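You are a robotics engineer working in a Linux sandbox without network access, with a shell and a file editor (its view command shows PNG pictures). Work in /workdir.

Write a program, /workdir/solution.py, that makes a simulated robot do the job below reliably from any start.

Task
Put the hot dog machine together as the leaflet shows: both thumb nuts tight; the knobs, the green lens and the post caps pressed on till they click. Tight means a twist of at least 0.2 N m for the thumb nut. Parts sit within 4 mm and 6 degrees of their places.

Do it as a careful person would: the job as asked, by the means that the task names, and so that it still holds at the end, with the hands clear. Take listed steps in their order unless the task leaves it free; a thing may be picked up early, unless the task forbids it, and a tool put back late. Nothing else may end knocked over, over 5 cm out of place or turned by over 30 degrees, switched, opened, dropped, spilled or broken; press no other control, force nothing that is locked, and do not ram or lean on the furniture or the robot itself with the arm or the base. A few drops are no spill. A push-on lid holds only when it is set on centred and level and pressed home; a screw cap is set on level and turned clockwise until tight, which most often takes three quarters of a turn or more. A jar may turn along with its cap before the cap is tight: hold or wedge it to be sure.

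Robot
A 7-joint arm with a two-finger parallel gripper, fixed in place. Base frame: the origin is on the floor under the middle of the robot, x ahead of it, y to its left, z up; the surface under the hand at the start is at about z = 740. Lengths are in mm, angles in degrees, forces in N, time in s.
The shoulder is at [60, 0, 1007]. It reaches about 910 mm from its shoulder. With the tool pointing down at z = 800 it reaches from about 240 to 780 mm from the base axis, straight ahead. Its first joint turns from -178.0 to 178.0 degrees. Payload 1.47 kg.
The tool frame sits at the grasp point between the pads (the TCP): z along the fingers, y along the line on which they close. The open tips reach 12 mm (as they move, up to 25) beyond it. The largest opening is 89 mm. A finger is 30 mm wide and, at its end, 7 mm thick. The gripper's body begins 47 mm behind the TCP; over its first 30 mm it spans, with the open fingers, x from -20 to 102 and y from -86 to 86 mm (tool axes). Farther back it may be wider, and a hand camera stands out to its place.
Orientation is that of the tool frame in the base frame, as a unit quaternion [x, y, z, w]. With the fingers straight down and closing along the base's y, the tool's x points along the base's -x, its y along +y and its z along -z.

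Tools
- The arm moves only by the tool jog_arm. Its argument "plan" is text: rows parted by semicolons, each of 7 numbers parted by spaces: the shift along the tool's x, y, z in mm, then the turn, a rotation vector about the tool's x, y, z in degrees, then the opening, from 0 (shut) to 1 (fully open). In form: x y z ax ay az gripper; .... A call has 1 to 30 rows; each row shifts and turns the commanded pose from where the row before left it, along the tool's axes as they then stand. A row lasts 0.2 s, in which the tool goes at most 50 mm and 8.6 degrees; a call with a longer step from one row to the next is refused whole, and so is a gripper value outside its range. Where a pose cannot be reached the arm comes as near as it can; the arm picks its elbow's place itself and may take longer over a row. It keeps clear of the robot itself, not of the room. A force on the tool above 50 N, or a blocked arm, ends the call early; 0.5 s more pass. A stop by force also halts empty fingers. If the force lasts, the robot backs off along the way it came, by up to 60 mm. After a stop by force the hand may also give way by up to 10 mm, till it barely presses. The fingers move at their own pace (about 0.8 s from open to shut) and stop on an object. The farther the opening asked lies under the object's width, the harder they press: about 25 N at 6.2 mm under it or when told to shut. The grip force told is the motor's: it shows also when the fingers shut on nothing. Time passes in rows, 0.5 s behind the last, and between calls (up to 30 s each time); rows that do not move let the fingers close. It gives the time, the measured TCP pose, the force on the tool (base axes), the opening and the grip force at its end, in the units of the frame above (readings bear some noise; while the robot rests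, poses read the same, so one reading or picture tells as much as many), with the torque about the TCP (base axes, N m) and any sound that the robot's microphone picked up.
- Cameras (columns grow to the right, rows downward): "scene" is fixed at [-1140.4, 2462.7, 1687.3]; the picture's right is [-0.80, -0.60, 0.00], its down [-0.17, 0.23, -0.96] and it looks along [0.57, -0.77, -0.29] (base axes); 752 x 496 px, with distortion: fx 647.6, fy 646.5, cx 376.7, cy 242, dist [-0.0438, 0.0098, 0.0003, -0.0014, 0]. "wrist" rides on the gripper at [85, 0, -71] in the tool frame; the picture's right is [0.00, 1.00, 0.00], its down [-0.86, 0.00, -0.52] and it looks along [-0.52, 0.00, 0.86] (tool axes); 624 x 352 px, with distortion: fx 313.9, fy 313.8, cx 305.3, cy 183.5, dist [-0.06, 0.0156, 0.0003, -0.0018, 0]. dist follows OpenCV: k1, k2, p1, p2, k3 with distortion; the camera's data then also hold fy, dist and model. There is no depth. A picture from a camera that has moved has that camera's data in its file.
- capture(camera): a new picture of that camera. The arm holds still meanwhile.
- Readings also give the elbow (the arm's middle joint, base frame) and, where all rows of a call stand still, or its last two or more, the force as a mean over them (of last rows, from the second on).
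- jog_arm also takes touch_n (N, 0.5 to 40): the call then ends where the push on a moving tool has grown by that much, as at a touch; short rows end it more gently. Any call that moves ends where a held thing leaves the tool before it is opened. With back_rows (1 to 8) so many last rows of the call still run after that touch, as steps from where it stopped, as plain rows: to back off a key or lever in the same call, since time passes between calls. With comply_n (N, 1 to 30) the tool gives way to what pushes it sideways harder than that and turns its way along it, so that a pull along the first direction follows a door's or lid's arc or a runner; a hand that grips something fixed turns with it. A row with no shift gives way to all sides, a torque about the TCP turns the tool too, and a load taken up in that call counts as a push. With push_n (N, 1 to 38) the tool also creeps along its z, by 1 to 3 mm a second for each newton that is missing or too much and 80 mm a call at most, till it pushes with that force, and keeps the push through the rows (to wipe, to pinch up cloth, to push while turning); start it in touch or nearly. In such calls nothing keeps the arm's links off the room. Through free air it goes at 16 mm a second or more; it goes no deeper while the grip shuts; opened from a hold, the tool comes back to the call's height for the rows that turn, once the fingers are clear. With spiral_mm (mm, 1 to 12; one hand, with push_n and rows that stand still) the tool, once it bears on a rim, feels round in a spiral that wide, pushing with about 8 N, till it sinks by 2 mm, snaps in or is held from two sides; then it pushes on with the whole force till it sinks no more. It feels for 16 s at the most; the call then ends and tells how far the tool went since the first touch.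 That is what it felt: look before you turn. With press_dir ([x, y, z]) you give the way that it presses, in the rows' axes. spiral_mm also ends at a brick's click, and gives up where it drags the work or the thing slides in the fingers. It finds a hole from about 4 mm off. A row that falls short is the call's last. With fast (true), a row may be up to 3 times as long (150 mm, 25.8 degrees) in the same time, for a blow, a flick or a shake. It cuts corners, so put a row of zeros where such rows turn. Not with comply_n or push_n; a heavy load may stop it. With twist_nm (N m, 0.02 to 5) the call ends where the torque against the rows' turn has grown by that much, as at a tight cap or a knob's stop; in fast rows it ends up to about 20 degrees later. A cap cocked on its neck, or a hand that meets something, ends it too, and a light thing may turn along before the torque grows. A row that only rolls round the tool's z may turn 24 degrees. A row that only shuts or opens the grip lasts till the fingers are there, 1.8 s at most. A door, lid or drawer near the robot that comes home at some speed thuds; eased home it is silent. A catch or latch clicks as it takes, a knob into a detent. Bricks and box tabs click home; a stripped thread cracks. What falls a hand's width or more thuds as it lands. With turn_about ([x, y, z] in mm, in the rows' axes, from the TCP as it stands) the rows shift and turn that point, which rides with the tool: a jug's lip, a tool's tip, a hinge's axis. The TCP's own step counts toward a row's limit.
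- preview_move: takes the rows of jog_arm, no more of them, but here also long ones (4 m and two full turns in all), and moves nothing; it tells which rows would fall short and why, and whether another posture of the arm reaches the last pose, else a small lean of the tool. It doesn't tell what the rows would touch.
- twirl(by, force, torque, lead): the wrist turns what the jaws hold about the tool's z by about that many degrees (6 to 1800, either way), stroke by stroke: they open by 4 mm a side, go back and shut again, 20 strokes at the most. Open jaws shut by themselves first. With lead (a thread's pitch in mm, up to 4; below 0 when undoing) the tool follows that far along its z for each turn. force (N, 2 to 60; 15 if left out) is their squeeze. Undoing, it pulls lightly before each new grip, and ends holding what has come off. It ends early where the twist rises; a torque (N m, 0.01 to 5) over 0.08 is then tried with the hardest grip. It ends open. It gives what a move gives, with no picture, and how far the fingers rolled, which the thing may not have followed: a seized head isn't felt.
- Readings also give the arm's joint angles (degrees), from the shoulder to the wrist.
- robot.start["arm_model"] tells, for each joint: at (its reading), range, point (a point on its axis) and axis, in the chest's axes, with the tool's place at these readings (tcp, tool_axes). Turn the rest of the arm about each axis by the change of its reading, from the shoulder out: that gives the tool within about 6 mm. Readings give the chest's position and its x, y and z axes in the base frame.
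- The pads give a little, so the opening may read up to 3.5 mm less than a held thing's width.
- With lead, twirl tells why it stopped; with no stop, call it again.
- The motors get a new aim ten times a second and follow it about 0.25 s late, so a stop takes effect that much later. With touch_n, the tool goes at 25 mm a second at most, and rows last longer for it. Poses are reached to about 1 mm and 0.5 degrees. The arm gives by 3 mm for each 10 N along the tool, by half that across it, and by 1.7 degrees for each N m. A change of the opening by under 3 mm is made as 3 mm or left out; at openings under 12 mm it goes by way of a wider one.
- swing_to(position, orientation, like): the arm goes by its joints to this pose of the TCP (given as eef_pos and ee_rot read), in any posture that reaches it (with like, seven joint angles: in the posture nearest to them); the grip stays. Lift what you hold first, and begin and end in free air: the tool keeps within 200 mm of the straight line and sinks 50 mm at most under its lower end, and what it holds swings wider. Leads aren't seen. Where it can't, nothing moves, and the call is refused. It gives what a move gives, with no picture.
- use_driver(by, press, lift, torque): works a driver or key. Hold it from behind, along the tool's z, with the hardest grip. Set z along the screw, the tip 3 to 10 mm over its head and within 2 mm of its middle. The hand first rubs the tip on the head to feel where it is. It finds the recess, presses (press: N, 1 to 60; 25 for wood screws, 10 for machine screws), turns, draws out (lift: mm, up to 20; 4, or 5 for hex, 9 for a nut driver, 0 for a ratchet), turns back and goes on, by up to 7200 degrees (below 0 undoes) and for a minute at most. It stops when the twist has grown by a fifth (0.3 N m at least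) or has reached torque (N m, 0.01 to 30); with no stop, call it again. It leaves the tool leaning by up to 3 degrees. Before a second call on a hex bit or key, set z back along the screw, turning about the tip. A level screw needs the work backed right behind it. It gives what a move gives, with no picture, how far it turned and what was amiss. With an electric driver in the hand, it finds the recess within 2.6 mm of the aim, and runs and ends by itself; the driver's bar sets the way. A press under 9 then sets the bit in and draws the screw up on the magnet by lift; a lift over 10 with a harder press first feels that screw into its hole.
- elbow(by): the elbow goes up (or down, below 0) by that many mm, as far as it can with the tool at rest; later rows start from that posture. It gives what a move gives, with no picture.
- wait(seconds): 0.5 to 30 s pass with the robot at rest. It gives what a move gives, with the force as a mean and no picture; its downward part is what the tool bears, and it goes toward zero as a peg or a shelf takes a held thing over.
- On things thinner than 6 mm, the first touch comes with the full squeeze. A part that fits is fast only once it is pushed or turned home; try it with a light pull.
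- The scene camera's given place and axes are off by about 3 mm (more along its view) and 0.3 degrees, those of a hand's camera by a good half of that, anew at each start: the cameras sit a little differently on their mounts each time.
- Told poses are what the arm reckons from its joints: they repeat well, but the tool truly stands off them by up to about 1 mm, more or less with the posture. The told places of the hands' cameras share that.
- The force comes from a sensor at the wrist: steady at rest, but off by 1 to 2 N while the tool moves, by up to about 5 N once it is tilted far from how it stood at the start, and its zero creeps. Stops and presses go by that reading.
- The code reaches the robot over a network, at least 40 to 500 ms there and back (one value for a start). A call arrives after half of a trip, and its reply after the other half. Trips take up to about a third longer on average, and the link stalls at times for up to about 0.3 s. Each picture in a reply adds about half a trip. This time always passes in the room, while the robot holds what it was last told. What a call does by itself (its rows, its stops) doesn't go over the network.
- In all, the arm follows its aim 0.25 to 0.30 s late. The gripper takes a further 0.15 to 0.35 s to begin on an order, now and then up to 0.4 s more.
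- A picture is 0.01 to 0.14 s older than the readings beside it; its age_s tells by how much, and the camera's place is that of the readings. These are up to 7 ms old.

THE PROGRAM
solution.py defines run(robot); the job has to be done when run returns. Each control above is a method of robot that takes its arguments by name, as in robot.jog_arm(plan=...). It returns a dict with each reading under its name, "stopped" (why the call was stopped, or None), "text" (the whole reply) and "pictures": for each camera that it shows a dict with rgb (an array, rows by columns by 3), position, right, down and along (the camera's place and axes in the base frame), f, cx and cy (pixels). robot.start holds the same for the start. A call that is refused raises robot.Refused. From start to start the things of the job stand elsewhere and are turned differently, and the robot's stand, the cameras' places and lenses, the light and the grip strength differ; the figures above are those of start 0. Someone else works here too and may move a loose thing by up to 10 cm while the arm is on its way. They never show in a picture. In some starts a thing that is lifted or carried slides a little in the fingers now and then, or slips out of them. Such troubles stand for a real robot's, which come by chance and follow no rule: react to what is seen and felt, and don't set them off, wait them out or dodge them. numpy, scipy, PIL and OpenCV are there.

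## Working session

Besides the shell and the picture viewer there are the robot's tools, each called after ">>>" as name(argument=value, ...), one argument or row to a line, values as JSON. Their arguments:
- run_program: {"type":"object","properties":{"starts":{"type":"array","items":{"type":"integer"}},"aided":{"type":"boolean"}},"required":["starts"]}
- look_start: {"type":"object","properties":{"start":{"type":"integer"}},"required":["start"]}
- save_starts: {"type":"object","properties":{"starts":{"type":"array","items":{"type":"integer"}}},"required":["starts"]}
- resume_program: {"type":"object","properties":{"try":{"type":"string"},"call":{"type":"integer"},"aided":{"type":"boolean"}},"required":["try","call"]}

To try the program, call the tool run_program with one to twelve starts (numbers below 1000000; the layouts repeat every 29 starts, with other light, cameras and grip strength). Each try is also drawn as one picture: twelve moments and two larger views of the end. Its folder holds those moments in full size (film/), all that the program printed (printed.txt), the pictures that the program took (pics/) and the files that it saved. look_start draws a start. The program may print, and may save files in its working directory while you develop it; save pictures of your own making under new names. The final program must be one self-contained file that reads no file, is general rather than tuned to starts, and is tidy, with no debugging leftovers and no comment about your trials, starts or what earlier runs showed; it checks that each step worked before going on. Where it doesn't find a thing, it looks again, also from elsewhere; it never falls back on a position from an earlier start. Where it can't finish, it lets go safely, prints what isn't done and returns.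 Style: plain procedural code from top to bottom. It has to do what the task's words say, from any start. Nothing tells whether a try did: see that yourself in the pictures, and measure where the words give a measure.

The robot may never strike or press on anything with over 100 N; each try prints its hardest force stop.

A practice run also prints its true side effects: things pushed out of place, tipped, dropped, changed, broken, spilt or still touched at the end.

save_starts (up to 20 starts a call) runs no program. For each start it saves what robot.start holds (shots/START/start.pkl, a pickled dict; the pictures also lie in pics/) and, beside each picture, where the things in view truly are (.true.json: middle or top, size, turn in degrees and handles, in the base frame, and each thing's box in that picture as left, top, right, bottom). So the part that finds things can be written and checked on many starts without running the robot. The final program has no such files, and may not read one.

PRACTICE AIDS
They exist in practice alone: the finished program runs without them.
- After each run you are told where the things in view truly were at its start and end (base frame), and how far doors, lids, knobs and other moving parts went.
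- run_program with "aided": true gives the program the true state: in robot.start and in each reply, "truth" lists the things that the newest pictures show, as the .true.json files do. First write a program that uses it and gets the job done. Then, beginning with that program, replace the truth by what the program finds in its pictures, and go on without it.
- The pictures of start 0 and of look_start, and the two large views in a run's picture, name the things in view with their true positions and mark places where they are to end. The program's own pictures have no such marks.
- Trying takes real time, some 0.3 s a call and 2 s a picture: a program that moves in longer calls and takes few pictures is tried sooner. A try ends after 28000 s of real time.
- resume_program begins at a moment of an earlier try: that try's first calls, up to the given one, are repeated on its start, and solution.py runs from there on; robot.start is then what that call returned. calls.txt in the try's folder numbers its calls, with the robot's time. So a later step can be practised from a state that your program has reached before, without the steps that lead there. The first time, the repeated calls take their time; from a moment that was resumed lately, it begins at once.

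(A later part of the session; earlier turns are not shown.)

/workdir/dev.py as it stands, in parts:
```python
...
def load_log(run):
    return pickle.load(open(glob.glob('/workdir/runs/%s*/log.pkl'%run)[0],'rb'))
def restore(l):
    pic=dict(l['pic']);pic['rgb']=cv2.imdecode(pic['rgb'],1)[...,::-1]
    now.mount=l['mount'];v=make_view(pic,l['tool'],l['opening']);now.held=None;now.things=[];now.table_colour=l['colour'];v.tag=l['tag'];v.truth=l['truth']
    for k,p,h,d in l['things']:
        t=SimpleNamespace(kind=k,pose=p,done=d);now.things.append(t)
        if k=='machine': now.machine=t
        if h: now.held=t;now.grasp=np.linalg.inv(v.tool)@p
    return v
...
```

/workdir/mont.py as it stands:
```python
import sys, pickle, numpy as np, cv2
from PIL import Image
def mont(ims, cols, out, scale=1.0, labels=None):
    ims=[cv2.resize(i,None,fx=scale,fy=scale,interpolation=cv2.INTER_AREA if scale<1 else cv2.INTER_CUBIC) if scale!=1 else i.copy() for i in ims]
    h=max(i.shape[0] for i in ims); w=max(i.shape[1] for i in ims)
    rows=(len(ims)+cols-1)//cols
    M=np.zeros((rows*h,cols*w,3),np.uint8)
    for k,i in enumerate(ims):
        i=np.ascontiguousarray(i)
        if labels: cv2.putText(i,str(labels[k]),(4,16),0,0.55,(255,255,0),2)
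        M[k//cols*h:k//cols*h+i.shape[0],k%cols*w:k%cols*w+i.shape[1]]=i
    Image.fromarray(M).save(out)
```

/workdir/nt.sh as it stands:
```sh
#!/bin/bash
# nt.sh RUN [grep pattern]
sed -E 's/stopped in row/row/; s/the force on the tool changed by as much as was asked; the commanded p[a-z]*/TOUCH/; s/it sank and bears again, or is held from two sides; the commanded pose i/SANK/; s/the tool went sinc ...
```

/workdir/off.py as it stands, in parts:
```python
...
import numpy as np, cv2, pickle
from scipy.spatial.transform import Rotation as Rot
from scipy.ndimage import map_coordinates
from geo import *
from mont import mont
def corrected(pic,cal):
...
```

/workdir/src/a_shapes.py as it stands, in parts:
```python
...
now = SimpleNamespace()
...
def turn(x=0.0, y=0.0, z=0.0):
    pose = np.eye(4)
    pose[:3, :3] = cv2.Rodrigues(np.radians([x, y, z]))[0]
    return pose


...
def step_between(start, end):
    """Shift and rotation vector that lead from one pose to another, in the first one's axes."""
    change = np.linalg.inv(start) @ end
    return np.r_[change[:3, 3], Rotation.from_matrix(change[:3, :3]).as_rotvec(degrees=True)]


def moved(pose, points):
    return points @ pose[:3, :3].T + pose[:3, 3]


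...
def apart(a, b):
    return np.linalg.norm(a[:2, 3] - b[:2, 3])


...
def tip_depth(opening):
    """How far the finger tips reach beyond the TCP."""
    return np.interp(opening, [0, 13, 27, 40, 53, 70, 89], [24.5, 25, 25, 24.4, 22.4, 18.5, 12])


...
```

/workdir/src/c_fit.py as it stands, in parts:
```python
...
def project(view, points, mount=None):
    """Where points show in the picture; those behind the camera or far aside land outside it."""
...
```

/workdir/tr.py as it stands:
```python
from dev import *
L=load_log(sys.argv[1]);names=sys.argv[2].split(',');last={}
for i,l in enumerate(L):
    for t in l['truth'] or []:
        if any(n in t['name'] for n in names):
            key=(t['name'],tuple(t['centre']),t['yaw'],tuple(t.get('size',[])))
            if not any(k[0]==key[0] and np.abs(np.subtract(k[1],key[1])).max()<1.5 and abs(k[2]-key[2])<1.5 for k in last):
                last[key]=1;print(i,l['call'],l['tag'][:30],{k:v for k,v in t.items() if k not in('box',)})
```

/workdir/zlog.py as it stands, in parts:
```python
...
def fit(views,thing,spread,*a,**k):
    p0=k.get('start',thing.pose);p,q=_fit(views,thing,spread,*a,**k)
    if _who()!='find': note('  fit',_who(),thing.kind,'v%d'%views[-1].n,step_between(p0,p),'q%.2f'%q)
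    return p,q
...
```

View /workdir/tmp/a.png

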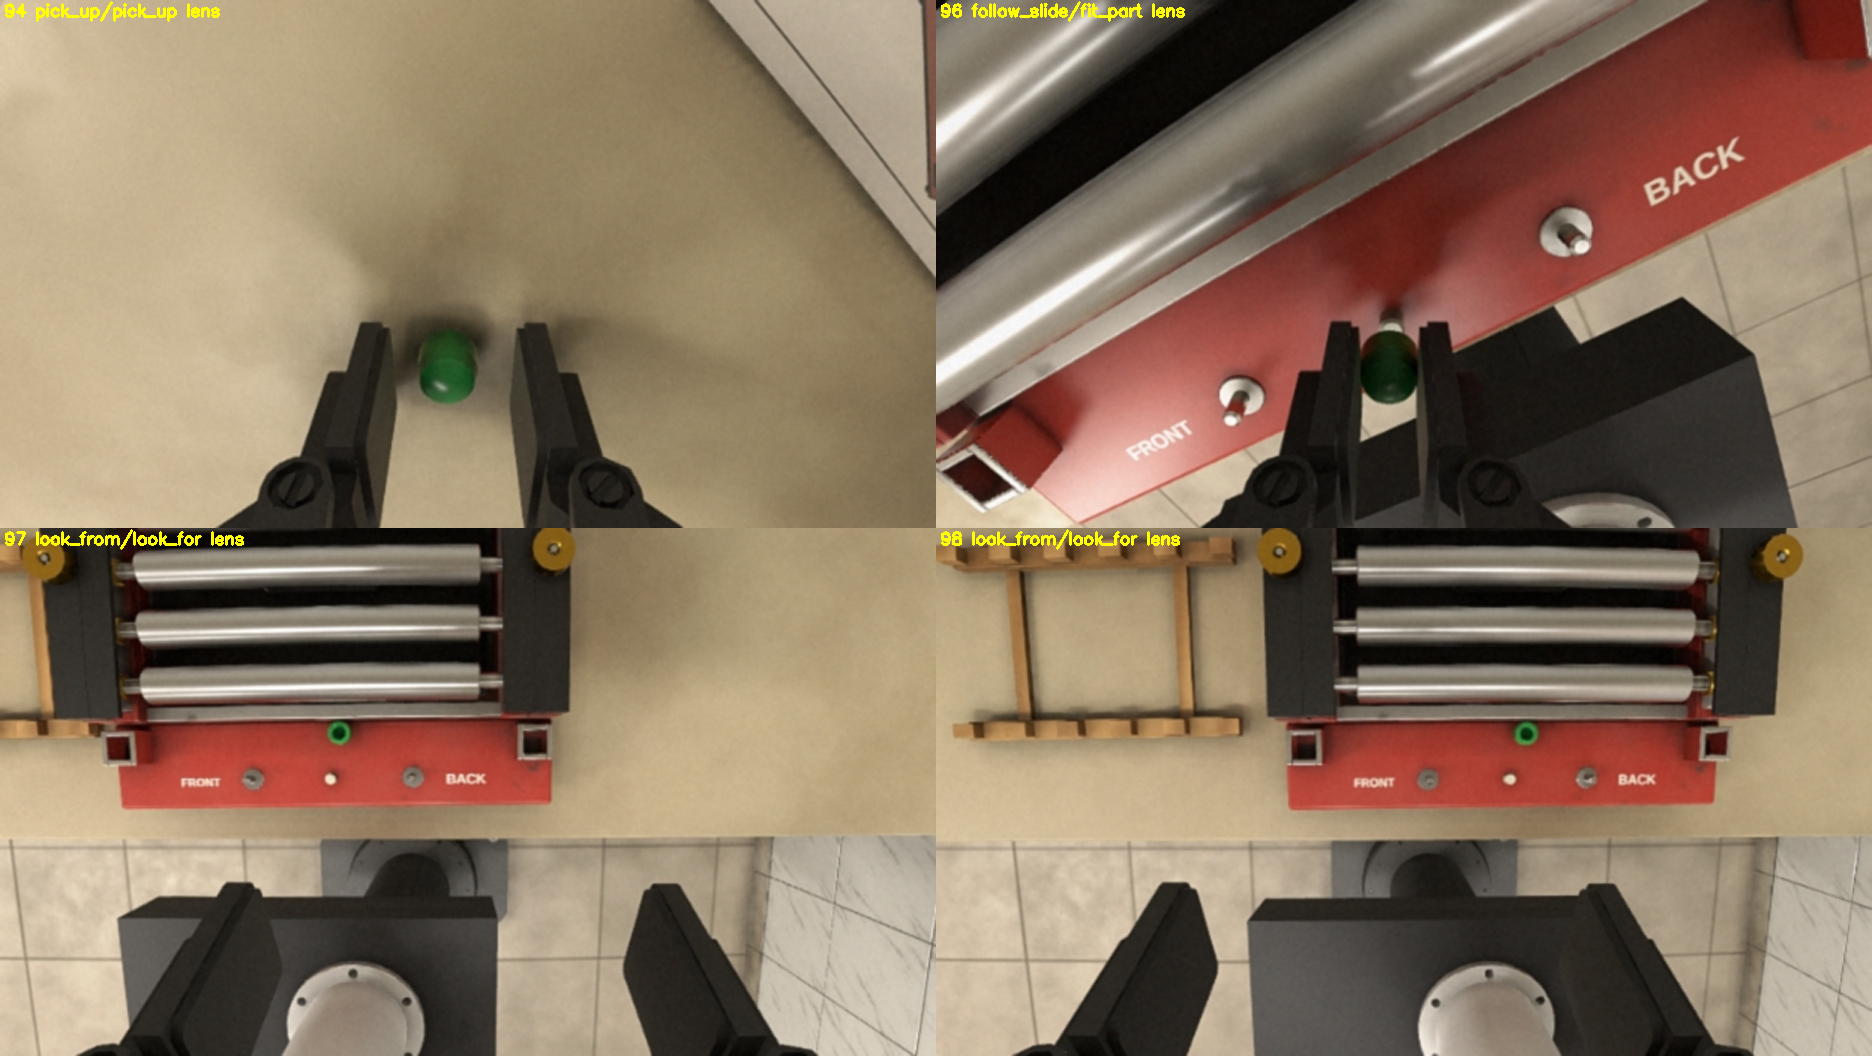

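```bash
cd /workdir && ./nt.sh 016_start24 "MISHAP|==|feel_down|push_down|left|REACH|thud|find " 150 | tail -n 20; python3 tr.py 016_start24 "cover" | cut -c1-190 | sed 's/name.*centre//; s/.size.: [^]]*]//'; grep -n "twirl" runs/016_start1/calls.txt | head -3; python3 - <<'E'
from dev import *
L=load_log('016_start24')
for i,l in enumerate(L[66:],66):
    print(i,l['call'],[ (t['centre'],t['tilt']) for t in l['truth'] if t['name']=='guard post'],end='; ')
E
```

```text
279 508 !! MISHAP the cover did not go in tool [413. 337. 876.] open 41.9
284 521 feel_down False [ 36.2 571.9 -82.9 -0.7 2.8 -174.3]
286 524 == cover at [ 330. -220. 740.] cost 27.2 open 58 roll 38 131 lean 0 0 fit_part
294 532 . row 2: the held thing left the tool; the commanded pose is now the measured one {} F [-2.0, 0.0, 14.7] M [0.13, 0.18, 0.04] open 6.7
295 536 !! MISHAP the fingers missed the cover tool [ 319. -220. 791.] open 57.9
302 550 find cover 2/2 [([326, -233, 740], 0), ([278, -383, 740], 67)]
302 550 == cover at [ 278. -383. 740.] cost 26.4 open 58 roll -52 -49 lean 0 0 fit_part
318 580 feel_down True [ 0.3 0.4 35.7 -0.1 -0. -0.1]
319 599 push_down None [-0. -1.7 14. 1.2 -1.6 1.3]
319 599 !! MISHAP the cover did not go in tool [414. 338. 875.] open 41.9
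324 613 feel_down False [ 64.3 736.5 -81.7 1.9 -0.4 -107. ]
326 616 == cover at [ 278. -383. 740.] cost 26.4 open 58 roll -52 -49 lean 0 0 fit_part
335 628 !! MISHAP the fingers missed the cover tool [ 277. -382. 785.] open 58.2
336 629 == cover at [ 326. -233. 740.] cost 27.2 open 58 roll 41 131 lean 0 0 fit_part
350 656 feel_down True [ 1.7 -1.1 11.4 0.6 -1.6 0.5]
351 673 push_down None [ 0.8 -1.5 11. 0.8 -2.1 2.4]
351 673 !! MISHAP the cover did not go in tool [413. 338. 878.] open 41.9
356 685 feel_down True [ 0.1 584.6 -79.1 3.6 2. -169.8]
358 688 == cover at [ 326. -233. 740.] cost 27.2 open 58 roll 41 131 lean 0 0 fit_part
361 691 !! MISHAP the cover is not where it was tool [ 363. -231. 866.] open 89.0
0 4 look_round/find_machine  {'': [330.0, -213.0, 751.0], , 'yaw': -90.0, 'tilt': 0, 'foot_top_z': [740.0, 763.0]}
0 4 look_round/find_machine  {'': [271.0, -380.0, 751.0], , 'yaw': -23.0, 'tilt': 0, 'foot_top_z': [740.0, 763.0]}
72 276 follow_slide/fit_part cover {'': [413.0, 335.0, 885.0], , 'yaw': 85.0, 'tilt': 0, 'foot_top_z': [874.0, 897.0]}
73 289 look_above/pick_up cover {'': [323.0, -216.0, 751.0], , 'yaw': -90.0, 'tilt': 0, 'foot_top_z': [740.0, 763.0]}
75 299 look_from/look_for cover {'': [326.0, -226.0, 751.0], , 'yaw': -90.0, 'tilt': 0, 'foot_top_z': [740.0, 763.0]}
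81 329 look_above/pick_up cover {'': [273.0, -381.0, 751.0], , 'yaw': -23.0, 'tilt': 0, 'foot_top_z': [740.0, 763.0]}
83 339 look_above/pick_up cover {'': [243.0, -371.0, 751.0], , 'yaw': -14.0, 'tilt': 0, 'foot_top_z': [740.0, 763.0]}
86 348 follow_slide/fit_part cover {'': [413.0, 337.0, 884.0], , 'yaw': 85.0, 'tilt': 2, 'foot_top_z': [869.0, 898.0]}
87 361 look_above/pick_up cover {'': [358.0, -233.0, 751.0], , 'yaw': -86.0, 'tilt': 0, 'foot_top_z': [740.0, 763.0]}
302:302 635.6 s twirl
304:304 687.3 s twirl
306:306 739.5 s twirl
66 251 [([592.0, 407.0, 823.0], 0), ([564.0, 35.0, 823.0], 0)]; 67 258 [([592.0, 407.0, 823.0], 0), ([564.0, 35.0, 823.0], 0)]; 68 263 [([592.0, 407.0, 823.0], 0), ([564.0, 35.0, 823.0], 0)]; 69 267 [([592.0, 407.0, 823.0], 0), ([564.0, 35.0, 823.0], 0)]; 70 271 [([592.0, 407.0, 823.0], 0), ([564.0, 35.0, 823.0], 0)]; 71 273 [([592.0, 407.0, 823.0], 0), ([564.0, 35.0, 823.0], 0)]; 72 276 [([592.0, 407.0, 823.0], 0), ([564.0, 35.0, 823.0], 0)]; 73 289 [([592.0, 407.0, 823.0], 0), ([564.0, 35.0, 823.0], 0)]; 74 293 [([592.0, 407.0, 823.0], 0), ([564.0, 35.0, 823.0], 0)]; 75 299 [([592.0, 407.0, 823.0], 0), ([564.0, 35.0, 823.0], 0)]; 76 302 [([592.0, 407.0, 823.0], 0), ([564.0, 35.0, 823.0], 0)]; 77 306 [([592.0, 407.0, 823.0], 0), ([564.0, 35.0, 823.0], 0)]; 78 310 [([592.0, 407.0, 823.0], 0), ([564.0, 35.0, 823.0], 0)]; 79 312 [([592.0, 407.0, 823.0], 0), ([564.0, 35.0, 823.0], 0)]; 80 316 [([592.0, 407.0, 823.0], 0), ([564.0, 35.0, 823.0], 0)]; 81 329 [([592.0, 407.0, 823.0], 0), ([564.0, 35.0, 823.0], 0)]; 82 333 [([592.0, 407.0, 823.0], 0), ([564.0, 35.0, 823.0], 0)]; 83 339 [([592.0, 407.0, 823.0], 0), ([564.0, 35.0, 823.0], 0)]; 84 343 [([592.0, 407.0, 823.0], 0), ([564.0, 35.0, 823.0], 0)]; 85 345 [([592.0, 407.0, 823.0], 0), ([564.0, 35.0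, 823.0], 0)]; 86 348 [([592.0, 407.0, 823.0], 0), ([564.0, 35.0, 823.0], 0)]; 87 361 [([591.0, 404.0, 823.0], 0), ([565.0, 22.0, 823.0], 8)]; 
```

```bash
cd /workdir && cat > tmp/x_nut.py <<'E'
def run(robot):
    for i in range(3):
        r=robot.twirl(by=720,force=20,torque=0.35,lead=1.0);print(r['text'][:900],'\n',r['stopped'])
    r=robot.twirl(by=90,force=60,torque=0.25);print(r['text'][:700],'\n',r['stopped'])
    r=robot.twirl(by=90,force=60,torque=0.35);print(r['text'][:700],'\n',r['stopped'])
    r=robot.twirl(by=90,force=60,torque=0.5);print(r['text'][:700],'\n',r['stopped'])
E
cp tmp/x_nut.py solution.py
```

```text
(no output)
```

>>> resume_program(
  try="016_start1",
  call=307,
)

```text
start 1: the program ran to its end; ended at 937 s after 6 calls; force stops 0; side effects: dog nut0 is still touched; picture: runs/017_start1/film.png
truly, at the start (base frame, mm): hot dog machine middle [408.0, -46.0, 800.0], turned 94.0 degrees; grease tray middle [399.0, -339.0, 753.0], turned 1.0 degrees; steel roller middle [397.0, 368.0, 764.0], turned 1.0 degrees; steel roller middle [397.0, 326.0, 764.0], turned 1.0 degrees; steel roller middle [398.0, 282.0, 764.0], turned 1.0 degrees; steel roller middle [398.0, 236.0, 764.0], turned 1.0 degrees; steel roller middle [399.0, 192.0, 764.0], turned 1.0 degrees; bearing strip middle [350.0, 424.0, 754.0], turned -89.0 degrees; bearing cover middle [416.0, -474.0, 751.0], turned -88.0 degrees; guard post middle [591.0, 142.0, 823.0], turned 91.0 degrees; bearing strip middle [434.0, 519.0, 754.0], turned 132.0 degrees; bearing cover middle [376.0, -535.0, 751.0], turned -90.0 degrees; guard post middle [595.0, -232.0, 823.0], turned -89.0 degrees; guard pane middle [595.0, -45.0, 804.0], turned -89.0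 degrees; thumb nut middle [556.0, -447.0, 747.0], turned 153.0 degrees; heat knob middle [695.0, -106.0, 750.0], turned 62.0 degrees
truly, at the end (base frame, mm): hot dog machine middle [408.0, -46.0, 800.0], turned 94.0 degrees; grease tray middle [377.0, -48.0, 803.0], turned -86.0 degrees; steel roller middle [304.0, -54.0, 835.0], turned -86.0 degrees; steel roller middle [340.0, -51.0, 835.0], turned -86.0 degrees; steel roller middle [377.0, -50.0, 835.0], turned -86.0 degrees; steel roller middle [413.0, -47.0, 835.0], turned -86.0 degrees; steel roller middle [448.0, -43.0, 835.0], turned -86.0 degrees; bearing strip middle [366.0, 86.0, 829.0], turned -86.0 degrees; bearing cover middle [365.0, 94.0, 836.0], turned 94.0 degrees; guard post middle [591.0, 142.0, 823.0], turned 91.0 degrees; bearing cover middle [388.0, -192.0, 836.0], turned -86.0 degrees; guard post middle [595.0, -232.0, 823.0], turned -89.0 degrees; guard pane middle [595.0, -45.0, 804.0], turned -89.0 degrees; thumb nut middle [388.0, -199.0, 855.0], turned -6.0 degrees; heat knob middle [695.0, -106.0, 750.0], turned 62.0 degrees; post cap middle [402.0, -605.0, 748.0], turned -165.0 degrees

ee_rot: [-0.56, 0.829, -0.008, 0.005]
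contact_force: [-0.4, 0.2, 0.1]
mean force: [-0.25, -0.21, 0.13]
moment: [-0.03, -0.05, 0.01]
opening: 38.8
grasp_force: 0.1
joint angles: [-24.0, -10.5, -7.3, 143.2, -1.6, 46.2, 81.9]
elbow: [55.0, -4.9, 1304.9]
chest position: [-0.1, -0.0, 1007.1]
chest axes: [[1.0, 0.0, 0.0], [0.0, 1.0, 0.0], [0.0, 0.0, 1.0]]
fingers rolled: 244.0
strokes: 4
stopped: the twist at the wrist rose to the torque asked for 
 the twist at the wrist rose to the torque asked for
time_s: 903.1
eef_pos: [389.0, -198.8, 884.2]
ee_rot: [0.997, 0.074, 0.011, 0.004]
contact_force: [-0.1, 0.1, -0.1]
mean force: [-0.06, -0.01, -0.22]
moment: [-0.02, -0.01, 0.02]
opening: 38.4
grasp_force: 0.1
joint angles: [-12.7, -11.0, -18.4, 143.1, -4.4, 46.1, -36.3]
elbow: [50.0, -15.2, 1304.1]
chest position: [-0.1, -0.0, 1007.1]
chest axes: [[1.0, 0.0, 0.0], [0.0, 1.0, 0.0], [0.0, 0.0, 1.0]]
fingers rolled: 600.0
strokes: 7 
 None
time_s: 916.4
eef_pos: [389.1, -198.8, 884.2]
ee_rot: [0.999, 0.052, 0.011, 0.005]
contact_force: [-0.2, 0.0, -0.3]
mean force: [-0.14, 0.04, -0.17]
moment: [-0.01, -0.03, 0.02]
opening: 38.4
grasp_force: 0.1
joint angles: [-13.0, -10.9, -18.1, 143.1, -4.4, 46.1, -33.7]
elbow: [49.9, -13.9, 1303.8]
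chest position: [-0.1, -0.0, 1007.1]
chest axes: [[1.0, 0.0, 0.0], [0.0, 1.0, 0.0], [0.0, 0.0, 1.0]]
fingers rolled: 1.0
strokes: 2
stopped: the twist at the wrist rose to the torque asked for 
 the twist at the wrist rose to the torque asked for
time_s: 934.2
eef_pos: [389.1, -198.9, 886.6]
ee_rot: [0.995, -0.099, 0.015, 0.006]
contact_force: [-0.4, -0.1, -0.4]
mean force: [-0.28, 0.0, 0.19]
moment: [0.01, -0.05, 0.02]
opening: 0.0
grasp_force: 22.4
joint angles: [-14.8, -11.4, -16.3, 143.3, -4.2, 45.9, -16.5]
elbow: [48.0, -11.9, 1304.1]
chest position: [-0.1, -0.0, 1007.1]
chest axes: [[1.0, 0.0, 0.0], [0.0, 1.0, 0.0], [0.0, 0.0, 1.0]]
fingers rolled: 17.0
strokes: 1
stopped: the grip shut on nothing 
 the grip shut on nothing
time_s: 936.5
eef_pos: [389.1, -199.0, 886.6]
ee_rot: [0.995, -0.099, 0.015, 0.006]
contact_force: [-0.2, -0.2, -0.4]
mean force: [-0.26, -0.09, -0.33]
moment: [0.02, -0.02, 0.01]
opening: 0.0
grasp_force: 22.4
joint angles: [-14.8, -11.4, -16.3, 143.3, -4.2, 45.9, -16.5]
elbow: [48.0, -11.9, 1304.1]
chest position: [-0.1, -0.0, 1007.1]
chest axes: [[1.0, 0.0, 0.0], [0.0, 1.0, 0.0], [0.0, 0.0, 1.0]]
fingers rolled: 0.0
strokes: 0
stopped: the jaws are shut, and hold nothing 
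 the jaws are shut, and hold nothing
```

```bash
cd /workdir && cat > solution.py <<'E'
import numpy as np
def run(robot):
    def j(rows,g,**k):
        r=robot.jog_arm(plan='; '.join(' '.join(map(str,list(x)+[g])) for x in rows),**k);return r
    def p(t,r): print(t,r['eef_pos'],r['joint angles'][6],r['contact_force'],r['moment'],r['opening'],r['grasp_force'],(r['stopped'] or '')[:60],r.get('heard'))
    Z=[0]*6
    p('s',robot.start)
    p('shut',j([Z,Z],0))
    for i in range(6): p('turn',j([[0,0,0,0,0,1.5]],0))
    p('open',j([Z,Z],.43));p('dn',j([[0,0,2,0,0,-9]],.43))
    for t in (0.25,0.3,0.35,0.4):
        p('shut',j([Z,Z],0))
        p('tw%s'%t,j([[0,0,0,0,0,1.0]]*15,0,twist_nm=t))
        p('open',j([Z,Z],.43))
    j([[0,0,-30,0,0,0]],.43)
E
```

```text
(no output)
```

>>> resume_program(
  try="016_start1",
  call=315,
)

```text
start 1: the program crashed; ended at 797 s after 9 calls; force stops 0; side effects: none; picture: runs/018_start1/film.png
truly, at the start (base frame, mm): hot dog machine middle [408.0, -46.0, 800.0], turned 94.0 degrees; grease tray middle [399.0, -339.0, 753.0], turned 1.0 degrees; steel roller middle [397.0, 368.0, 764.0], turned 1.0 degrees; steel roller middle [397.0, 326.0, 764.0], turned 1.0 degrees; steel roller middle [398.0, 282.0, 764.0], turned 1.0 degrees; steel roller middle [398.0, 236.0, 764.0], turned 1.0 degrees; steel roller middle [399.0, 192.0, 764.0], turned 1.0 degrees; bearing strip middle [350.0, 424.0, 754.0], turned -89.0 degrees; bearing cover middle [416.0, -474.0, 751.0], turned -88.0 degrees; guard post middle [591.0, 142.0, 823.0], turned 91.0 degrees; bearing strip middle [434.0, 519.0, 754.0], turned 132.0 degrees; bearing cover middle [376.0, -535.0, 751.0], turned -90.0 degrees; guard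 post middle [595.0, -232.0, 823.0], turned -89.0 degrees; guard pane middle [595.0, -45.0, 804.0], turned -89.0 degrees; thumb nut middle [556.0, -447.0, 747.0], turned 153.0 degrees; heat knob middle [695.0, -106.0, 750.0], turned 62.0 degrees
truly, at the end (base frame, mm): hot dog machine middle [408.0, -46.0, 800.0], turned 94.0 degrees; grease tray middle [377.0, -48.0, 803.0], turned -86.0 degrees; steel roller middle [304.0, -54.0, 835.0], turned -86.0 degrees; steel roller middle [340.0, -51.0, 835.0], turned -86.0 degrees; steel roller middle [377.0, -50.0, 835.0], turned -86.0 degrees; steel roller middle [413.0, -47.0, 835.0], turned -86.0 degrees; steel roller middle [448.0, -43.0, 835.0], turned -86.0 degrees; bearing strip middle [366.0, 86.0, 829.0], turned -86.0 degrees; bearing cover middle [365.0, 94.0, 836.0], turned 94.0 degrees; guard post middle [591.0, 142.0, 823.0], turned 91.0 degrees; bearing cover middle [388.0, -192.0, 836.0], turned -86.0 degrees; guard post middle [595.0, -232.0, 823.0], turned -89.0 degrees; guard pane middle [595.0, -45.0, 804.0], turned -89.0 degrees; thumb nut middle [388.0, -199.0, 855.0], turned -1.0 degrees; heat knob middle [695.0, -106.0, 750.0], turned 62.0 degrees; post cap middle [402.0, -605.0, 748.0], turned -165.0 degrees
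s [391.2, -200.9, 890.6] -9.4 [-0.2, 0.3, 0.1] [-0.05, -0.02, 0.01] 38.8 0.1  None
shut [391.2, -200.8, 890.6] -9.4 [-0.1, 0.1, -0.1] [-0.01, -0.02, 0.02] 0.0 22.5  None
turn [391.2, -200.9, 890.6] -8.1 [-0.1, 0.0, -0.3] [-0.01, -0.01, 0.01] 0.0 23.1  None
turn [391.2, -200.8, 890.6] -6.3 [-0.1, 0.1, 0.2] [-0.02, -0.01, 0.02] 0.0 23.3  None
turn [391.2, -200.8, 890.6] -5.0 [-0.4, 0.3, 0.0] [-0.05, -0.06, 0.01] 0.0 22.7  None
turn [391.2, -200.8, 890.6] -3.5 [-0.2, 0.3, 0.0] [-0.05, -0.03, 0.01] 0.0 22.2  None
turn [391.2, -200.8, 890.6] -2.0 [-0.2, 0.2, 0.0] [-0.04, -0.02, 0.02] 0.0 22.7  None
turn [391.1, -200.7, 890.5] -0.5 [-0.1, 0.0, 0.2] [0.0, -0.01, 0.02] 0.0 23.2  None
open [391.1, -200.7, 890.5] -0.5 [-0.1, 0.1, 0.1] [-0.02, 0.0, 0.02] 38.1 0.1  None
Traceback (most recent call last):
  File "solution.py", line 10, in run
    p('open',j([Z,Z],.43));p('dn',j([[0,0,2,0,0,-9]],.43))
                                  ~^^^^^^^^^^^^^^^^^^^^^^
  File "solution.py", line 4, in j
    r=robot.jog_arm(plan='; '.join(' '.join(map(str,list(x)+[g])) for x in rows),**k);return r
Refused: row 1 steps farther than a row can; nothing moved
```

```bash
cd /workdir && python3 - <<'E'
s=open('solution.py').read()
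s=s.replace("    p('s',robot.start)\n","""    from scipy.spatial.transform import Rotation as R
    st=robot.start;d=R.from_quat(st['ee_rot']).inv().apply(np.array([389,-198.8,876.5])-st['eef_pos'])
    p('s',j([list(d.round(2))+[0,0,0]],.43))
""").replace("[[0,0,2,0,0,-9]]","[[0,0,1.5,0,0,-8]]")
open('solution.py','w').write(s)
E
```

```text
(no output)
```

>>> resume_program(
  try="016_start1",
  call=315,
)

```text
start 1: the program ran to its end; ended at 831 s after 23 calls; force stops 0; side effects: none; picture: runs/019_start1/film.png
truly, at the start (base frame, mm): hot dog machine middle [408.0, -46.0, 800.0], turned 94.0 degrees; grease tray middle [399.0, -339.0, 753.0], turned 1.0 degrees; steel roller middle [397.0, 368.0, 764.0], turned 1.0 degrees; steel roller middle [397.0, 326.0, 764.0], turned 1.0 degrees; steel roller middle [398.0, 282.0, 764.0], turned 1.0 degrees; steel roller middle [398.0, 236.0, 764.0], turned 1.0 degrees; steel roller middle [399.0, 192.0, 764.0], turned 1.0 degrees; bearing strip middle [350.0, 424.0, 754.0], turned -89.0 degrees; bearing cover middle [416.0, -474.0, 751.0], turned -88.0 degrees; guard post middle [591.0, 142.0, 823.0], turned 91.0 degrees; bearing strip middle [434.0, 519.0, 754.0], turned 132.0 degrees; bearing cover middle [376.0, -535.0, 751.0], turned -90.0 degrees; guard post middle [595.0, -232.0, 823.0], turned -89.0 degrees; guard pane middle [595.0, -45.0, 804.0], turned -89.0 degrees; thumb nut middle [556.0, -447.0, 747.0], turned 153.0 degrees; heat knob middle [695.0, -106.0, 750.0], turned 62.0 degrees
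truly, at the end (base frame, mm): hot dog machine middle [408.0, -46.0, 800.0], turned 94.0 degrees; grease tray middle [377.0, -48.0, 803.0], turned -86.0 degrees; steel roller middle [304.0, -54.0, 835.0], turned -86.0 degrees; steel roller middle [340.0, -51.0, 835.0], turned -86.0 degrees; steel roller middle [377.0, -50.0, 835.0], turned -86.0 degrees; steel roller middle [413.0, -47.0, 835.0], turned -86.0 degrees; steel roller middle [448.0, -43.0, 835.0], turned -86.0 degrees; bearing cover middle [365.0, 94.0, 836.0], turned 94.0 degrees; guard post middle [591.0, 142.0, 823.0], turned 91.0 degrees; bearing cover middle [388.0, -192.0, 836.0], turned -86.0 degrees; guard post middle [595.0, -232.0, 823.0], turned -89.0 degrees; guard pane middle [595.0, -45.0, 804.0], turned -89.0 degrees; thumb nut middle [388.0, -199.0, 855.0], turned -5.0 degrees; heat knob middle [695.0, -106.0, 750.0], turned 62.0 degrees; post cap middle [402.0, -605.0, 748.0], turned -165.0 degrees; thumb nut middle [476.0, -598.0, 747.0], turned 3.0 degrees
s [389.3, -198.4, 876.7] -9.5 [-0.3, 0.2, 0.1] [-0.03, -0.03, 0.02] 38.8 0.0  None
shut [388.8, -199.8, 876.7] -9.6 [-1.5, -2.5, 0.0] [-0.12, -0.01, 0.06] 25.7 27.9  None
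turn [389.0, -199.8, 876.7] -8.3 [-1.6, -3.1, 0.4] [-0.12, -0.01, 0.33] 25.7 27.6  None
turn [388.9, -199.9, 876.6] -7.4 [0.2, -2.7, 0.4] [-0.16, 0.05, 0.27] 25.7 28.3  None
turn [389.1, -199.9, 876.6] -5.3 [0.8, -2.2, 0.2] [-0.13, 0.0, 0.29] 25.7 28.1  None
turn [389.0, -199.9, 876.5] -3.7 [-1.8, -2.7, 0.6] [-0.09, 0.03, 0.26] 25.7 28.2  None
turn [389.2, -200.0, 876.5] -2.2 [-1.7, -3.4, 0.1] [-0.04, -0.03, 0.17] 26.0 28.4  None
turn [389.0, -200.0, 876.5] -0.8 [-2.0, -2.8, 0.8] [-0.06, -0.01, 0.21] 26.0 27.1  None
open [388.8, -198.9, 876.4] -0.1 [-0.1, 0.0, 0.0] [-0.01, -0.01, 0.02] 38.1 0.0  None
dn [389.2, -198.9, 875.1] -8.4 [-0.4, 0.1, 0.0] [-0.02, -0.05, 0.02] 38.1 0.1  None
shut [388.7, -199.8, 875.1] -8.4 [-1.4, -2.7, 0.3] [0.01, -0.06, 0.05] 25.7 27.3  None
tw0.25 [388.6, -200.0, 875.0] 5.9 [-2.0, -5.3, 0.2] [-0.09, -0.05, 0.13] 26.0 28.2  None
open [388.5, -200.0, 875.0] 6.0 [0.0, 0.1, 0.2] [-0.02, 0.01, 0.02] 38.1 0.1  None
shut [388.5, -200.0, 875.1] 6.0 [0.2, 0.2, 0.1] [-0.03, 0.02, 0.14] 26.0 28.3  None
tw0.3 [388.2, -200.0, 875.1] 20.4 [-1.7, -2.5, 0.1] [-0.1, 0.02, 0.23] 25.2 27.5  None
open [389.0, -198.8, 875.1] 21.2 [0.0, 0.1, 0.0] [-0.01, 0.0, 0.02] 38.4 0.0  None
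shut [387.9, -199.5, 875.0] 21.2 [-3.0, -1.5, 1.0] [-0.03, 0.12, 0.02] 25.2 27.9  None
tw0.35 [387.7, -199.2, 874.8] 35.6 [-3.6, -2.7, 0.7] [-0.07, 0.04, 0.17] 26.0 27.5  None
open [387.7, -199.2, 874.7] 35.6 [-0.1, 0.1, -0.2] [-0.02, -0.01, 0.01] 38.1 0.1  None
shut [387.7, -199.2, 874.8] 35.6 [-0.4, 0.2, 0.1] [-0.03, -0.07, -0.08] 26.0 27.8  None
tw0.4 [387.7, -199.3, 874.8] 50.2 [-2.6, -1.0, 1.3] [-0.04, 0.13, 0.23] 25.2 28.0  None
open [389.0, -198.7, 875.1] 50.9 [-0.1, -0.1, 0.0] [0.0, -0.02, 0.01] 38.4 0.0  None
```

```bash
cd /workdir && cat > t25.py <<'E'
from dev import *
# finger lateral shift between views: correlate finger knuckle region
for run in ('016_start0','016_start3'):
  L=load_log(run);out=[]
  for i,l in enumerate(L):
    if l['tag'].startswith('follow_slide'):
        a,b=restore(L[i-1]),restore(l);k=now.held.kind
        res=[]
        for s in(-1,1):
            c=project(b,moved(b.tool,np.array([[15,s*(b.opening/2+11),tip_depth(b.opening)-46]])))[0].astype(int)
            A=a.image[c[1]-13:c[1]+13,c[0]-13:c[0]+13].mean(2);B=b.image[c[1]-18:c[1]+18,c[0]-22:c[0]+22].mean(2)
            if A.shape[0]<10 or B.shape[0]<A.shape[0]: continue
            m=cv2.matchTemplate(B,A,cv2.TM_CCOEFF_NORMED);y,x=np.unravel_index(m.argmax(),m.shape);res.append((x-9,y-5,round(float(m.max()),2)))
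        p=[step_between(v.tool@now.grasp,fit([v],now.held,[2,1,2,0,2,0],(7,5,3,2,1.5),start=v.tool@now.grasp)[0])[:3]@now.grasp[:3,:3].T for v in(a,b)]
        out.append('%s dy %.1f fing %s'%(k,p[1][1]-p[0][1],[(int(r[0]),r[2]) for r in res]))
  print('\n'.join(out[:14]))
E
python3 t25.py; cat > t26.py <<'E'
from dev import *
ims=[]
for run,kinds in(('016_start0',('nut','lens','knob','cap')),):
  L=load_log(run)
  for k in kinds:
    for tag in('look_above/pick_up','pick_up/pick_up','follow_slide'):
        i=[i for i,l in enumerate(L) if l['tag'].startswith(tag) and l['tag'].endswith(k)][0]
        v=restore(L[i]);t=min([t for t in now.things if t.kind==k],key=lambda t:apart(t.pose,v.tool))
        c=project(v,moved(t.pose,np.array([[0,0,8.]])))[0].astype(int);r=58
        im=np.clip((v.image/255)**.6*255,0,255).astype(np.uint8)
        ims.append(cv2.resize(cv2.copyMakeBorder(im,r,r,r,r,0)[c[1]:c[1]+2*r,c[0]:c[0]+2*r],None,fx=2.6,fy=2.6,interpolation=cv2.INTER_CUBIC))
mont(ims,6,'tmp/a.png')
E
python3 t26.py
```

```text
tray dy -0.9 fing [(0, 0.76), (0, 0.53)]
tray dy -0.8 fing [(0, 0.69), (0, 0.56)]
tray dy 0.1 fing [(0, 0.83), (1, 0.57)]
strip dy -0.1 fing [(0, 0.99), (8, 0.17)]
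strip dy 1.6 fing [(-1, 0.27), (0, 0.99)]
roller dy -0.5 fing [(-3, 0.88), (-1, 0.36)]
roller dy -0.5 fing [(-1, 0.95), (0, 0.74)]
roller dy -0.5 fing [(-7, 0.55), (-1, 0.32)]
roller dy -0.7 fing [(-5, 0.58), (0, 0.85)]
roller dy -0.4 fing [(-5, 0.51), (0, 0.92)]
cover dy 0.9 fing [(0, 0.47), (-8, 0.8)]
cover dy -0.1 fing [(9, 0.81), (0, 1.0)]
nut dy 1.7 fing [(9, 0.67), (9, 0.91)]
nut dy 0.8 fing [(3, 0.93), (0, 1.0)]
tray dy 0.0 fing [(0, 0.8), (0, 0.95)]
strip dy -0.1 fing [(0, 0.97), (0, 0.95)]
strip dy -0.3 fing [(-1, 0.53), (0, 0.96)]
roller dy -0.4 fing [(1, 0.33), (0, 0.97)]
roller dy -0.7 fing [(-1, 0.29), (1, 0.9)]
roller dy -0.9 fing [(0, 0.94), (0, 0.74)]
roller dy -1.0 fing [(-1, 0.95), (0, 0.74)]
roller dy -1.3 fing [(0, 0.98), (0, 0.63)]
cover dy 0.1 fing [(0, 0.9), (0, 0.78)]
cover dy 0.3 fing [(0, 0.41), (0, 0.99)]
nut dy 1.5 fing [(-3, 0.85), (0, 0.95)]
nut dy 0.7 fing [(0, 0.98), (0, 0.97)]
lens dy -2.0 fing [(0, 0.96), (0, 0.91)]
```

View /workdir/tmp/a.png

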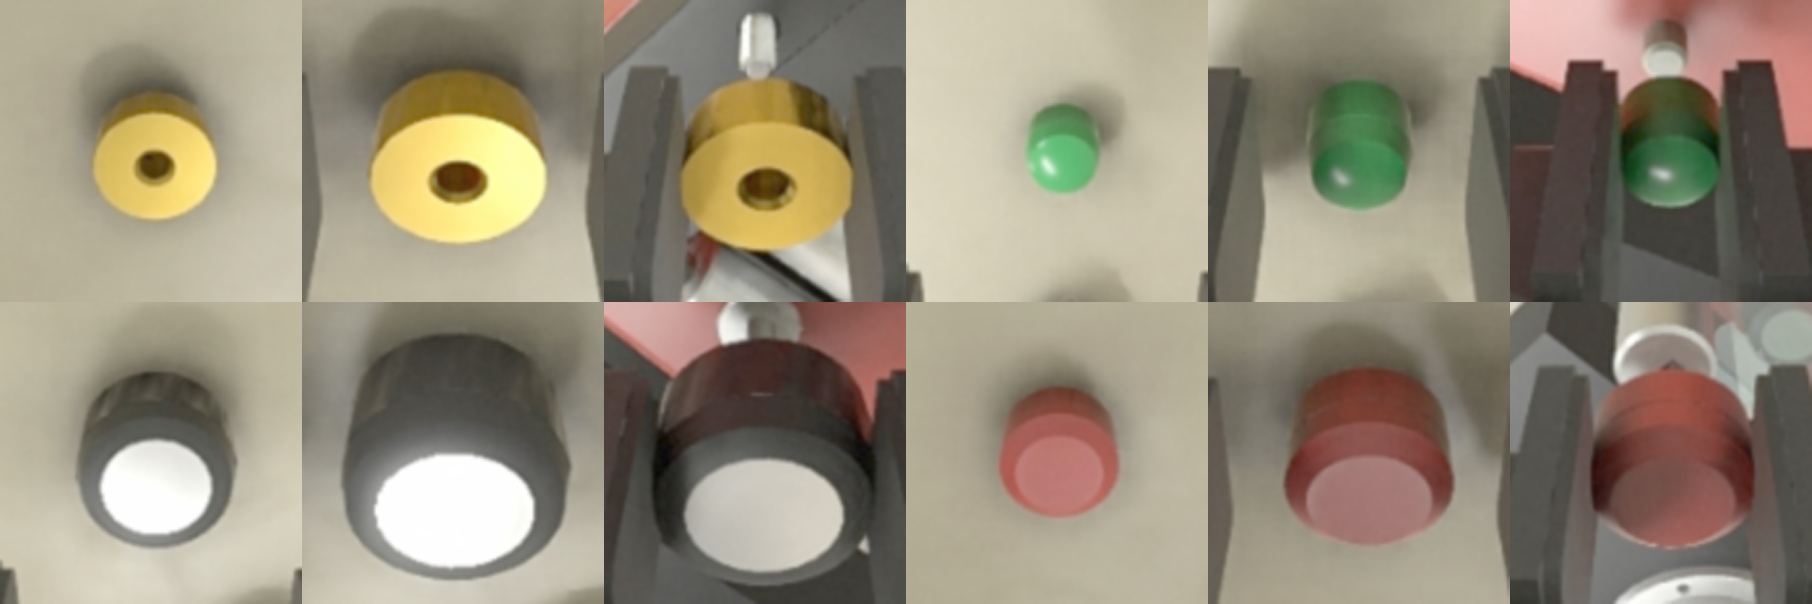

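```bash
cd /workdir && cat > t26.py <<'E'
from dev import *
ims=[]
for run,k in(('016_start0','nut'),('016_start3','lens'),('016_start3','nut'),('016_start0','knob')):
    L=load_log(run)
    i=[i for i,l in enumerate(L) if l['tag'].startswith('follow_slide') and l['tag'].endswith(k)][0]
    g=[]
    for j in(i-1,i):
        v=restore(L[j]);im=np.clip((v.image/255)**.5*255,0,255).astype(np.uint8)[200:330,225:385];im=cv2.resize(im,None,fx=2.9,fy=2.9,interpolation=cv2.INTER_CUBIC)
        for x in range(0,im.shape[1],29): im[::4,x]=(0,255,255)
        g.append(im);print(k,v.opening,step_between(v.tool,v.camera).round(2))
    ims.append(np.vstack(g))
mont(ims,4,'tmp/a.png')
E
python3 t26.py
```

```text
nut 25.2 [ 86.26  -0.07 -71.29 -24.4  -24.49  87.48]
nut 25.2 [ 85.25   1.53 -71.72 -24.44 -24.46  87.61]
lens 16.0 [ 85.76   0.65 -71.47 -24.43 -24.29  87.54]
lens 16.0 [ 86.13  -0.42 -70.97 -24.41 -24.41  87.47]
nut 26.0 [ 85.91  -0.89 -71.8  -24.37 -24.42  87.59]
nut 26.0 [ 85.79   0.59 -71.21 -24.3  -24.38  87.54]
knob 33.2 [ 85.59   0.35 -71.27 -24.33 -24.38  87.48]
knob 33.2 [ 84.94   0.94 -71.36 -24.35 -24.44  87.59]
```

View /workdir/tmp/a.png

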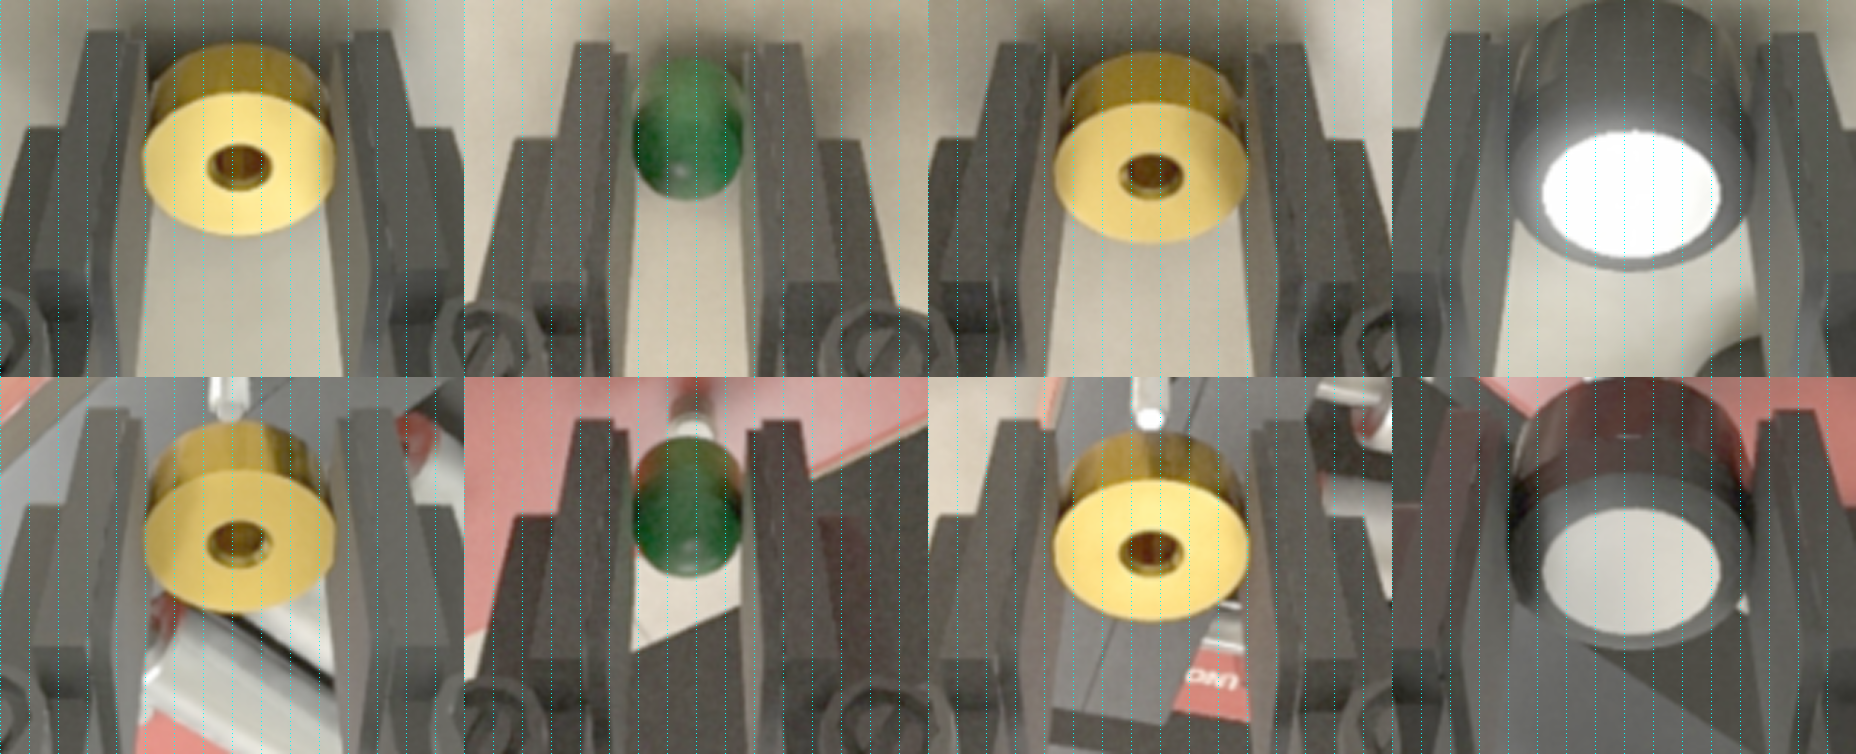

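```bash
cd /workdir && cat > t27.py <<'E'
from dev import *
for run in('016_start0','016_start3','016_start1','016_start24'):
    L=load_log(run);A=[];b=[];A2=[];b2=[]
    for l in L:
        T=l['tool'];p=l['pic'];R=T[:3,:3];C=np.array([p['right'],p['down'],p['along']]).T
        A.append(np.c_[R,np.eye(3)]);b.append(np.array(p['position'])-T[:3,3])
        r=Rotation.from_matrix(C@(turn(z=90)@turn(x=-31.4))[:3,:3].T@R.T) if 0 else Rotation.from_matrix(R.T@C)
        b2.append(r)
    A=np.vstack(A);b=np.concatenate(b);x=np.linalg.lstsq(A,b,rcond=None)[0];x0=np.linalg.lstsq(A[:,:3],b,rcond=None)[0]
    print(run,'tool',x[:3],'base',x[3:],'rms',(A@x-b).reshape(-1,3).std(0),'| tool only rms',(A[:,:3]@x0-b).reshape(-1,3).std(0))
    m=Rotation.concatenate(b2).mean();e=np.concatenate([l['tool'][:3,:3]@(r*m.inv()).as_rotvec(degrees=True) for l,r in zip(L,b2)])
    y=np.linalg.lstsq(A,e,rcond=None)[0];print('   rot',m.as_rotvec(degrees=True),'tool',y[:3],'base',y[3:],'rms',(A@y-e).std(),e.std(),'mount',step_between(np.eye(4),L[-1]['mount']))
E
python3 t27.py; cat start0/pics/000_wrist.json
```

```text
016_start0 tool [ 85.05   0.03 -70.8 ] base [ 0.68 -0.71  0.65] rms [0.25 0.28 0.25] | tool only rms [0.43 0.47 0.25]
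   rot [-24.38 -24.39  87.57] tool [ 0.   -0.    0.02] base [-0.   -0.01  0.02] rms 0.06444641305232177 0.06454913404461766 mount [-0.39  1.16  0.25 -0.14 -0.13  0.01]
016_start3 tool [ 85.1    0.04 -70.83] base [ 1.18 -0.1   0.72] rms [0.21 0.19 0.2 ] | tool only rms [0.43 0.5  0.24]
   rot [-24.35 -24.39  87.53] tool [-0.04 -0.02  0.07] base [ 0.04 -0.04  0.07] rms 0.0480548604124755 0.05344419075257556 mount [ 1.2  -1.05  0.   -0.22  0.14 -0.11]
016_start1 tool [ 85.11  -0.   -70.88] base [ 1.07 -0.02  0.62] rms [0.2  0.29 0.28] | tool only rms [0.39 0.52 0.28]
   rot [-24.42 -24.42  87.56] tool [ 0.    0.04 -0.08] base [ 0.02  0.05 -0.08] rms 0.05358067763133708 0.056428584912415966 mount [ 0.14  1.21 -0.59 -0.16  0.04 -0.01]
016_start24 tool [ 85.11  -0.01 -70.81] base [-0.64 -0.82  0.55] rms [0.22 0.23 0.28] | tool only rms [0.4  0.4  0.31]
   rot [-24.36 -24.4   87.63] tool [-0.01 -0.03 -0.04] base [ 0.02 -0.04 -0.04] rms 0.054042217950317946 0.05861126117758321 mount [ 1.8  -0.98 -1.09 -0.14  0.05  0.02]
{"position": [392.8, -219.5, 1112.4], "right": [-0.0003, 1.0, -0.0002], "down": [0.8561, 0.0003, 0.5168], "along": [0.5168, 0.0, -0.8561], "f": 313.9, "cx": 305.3, "cy": 183.5, "fy": 313.8, "dist": [-0.06, 0.0156, 0.0003, -0.0018, 0], "model": "radial", "age_s": 0.029}
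```

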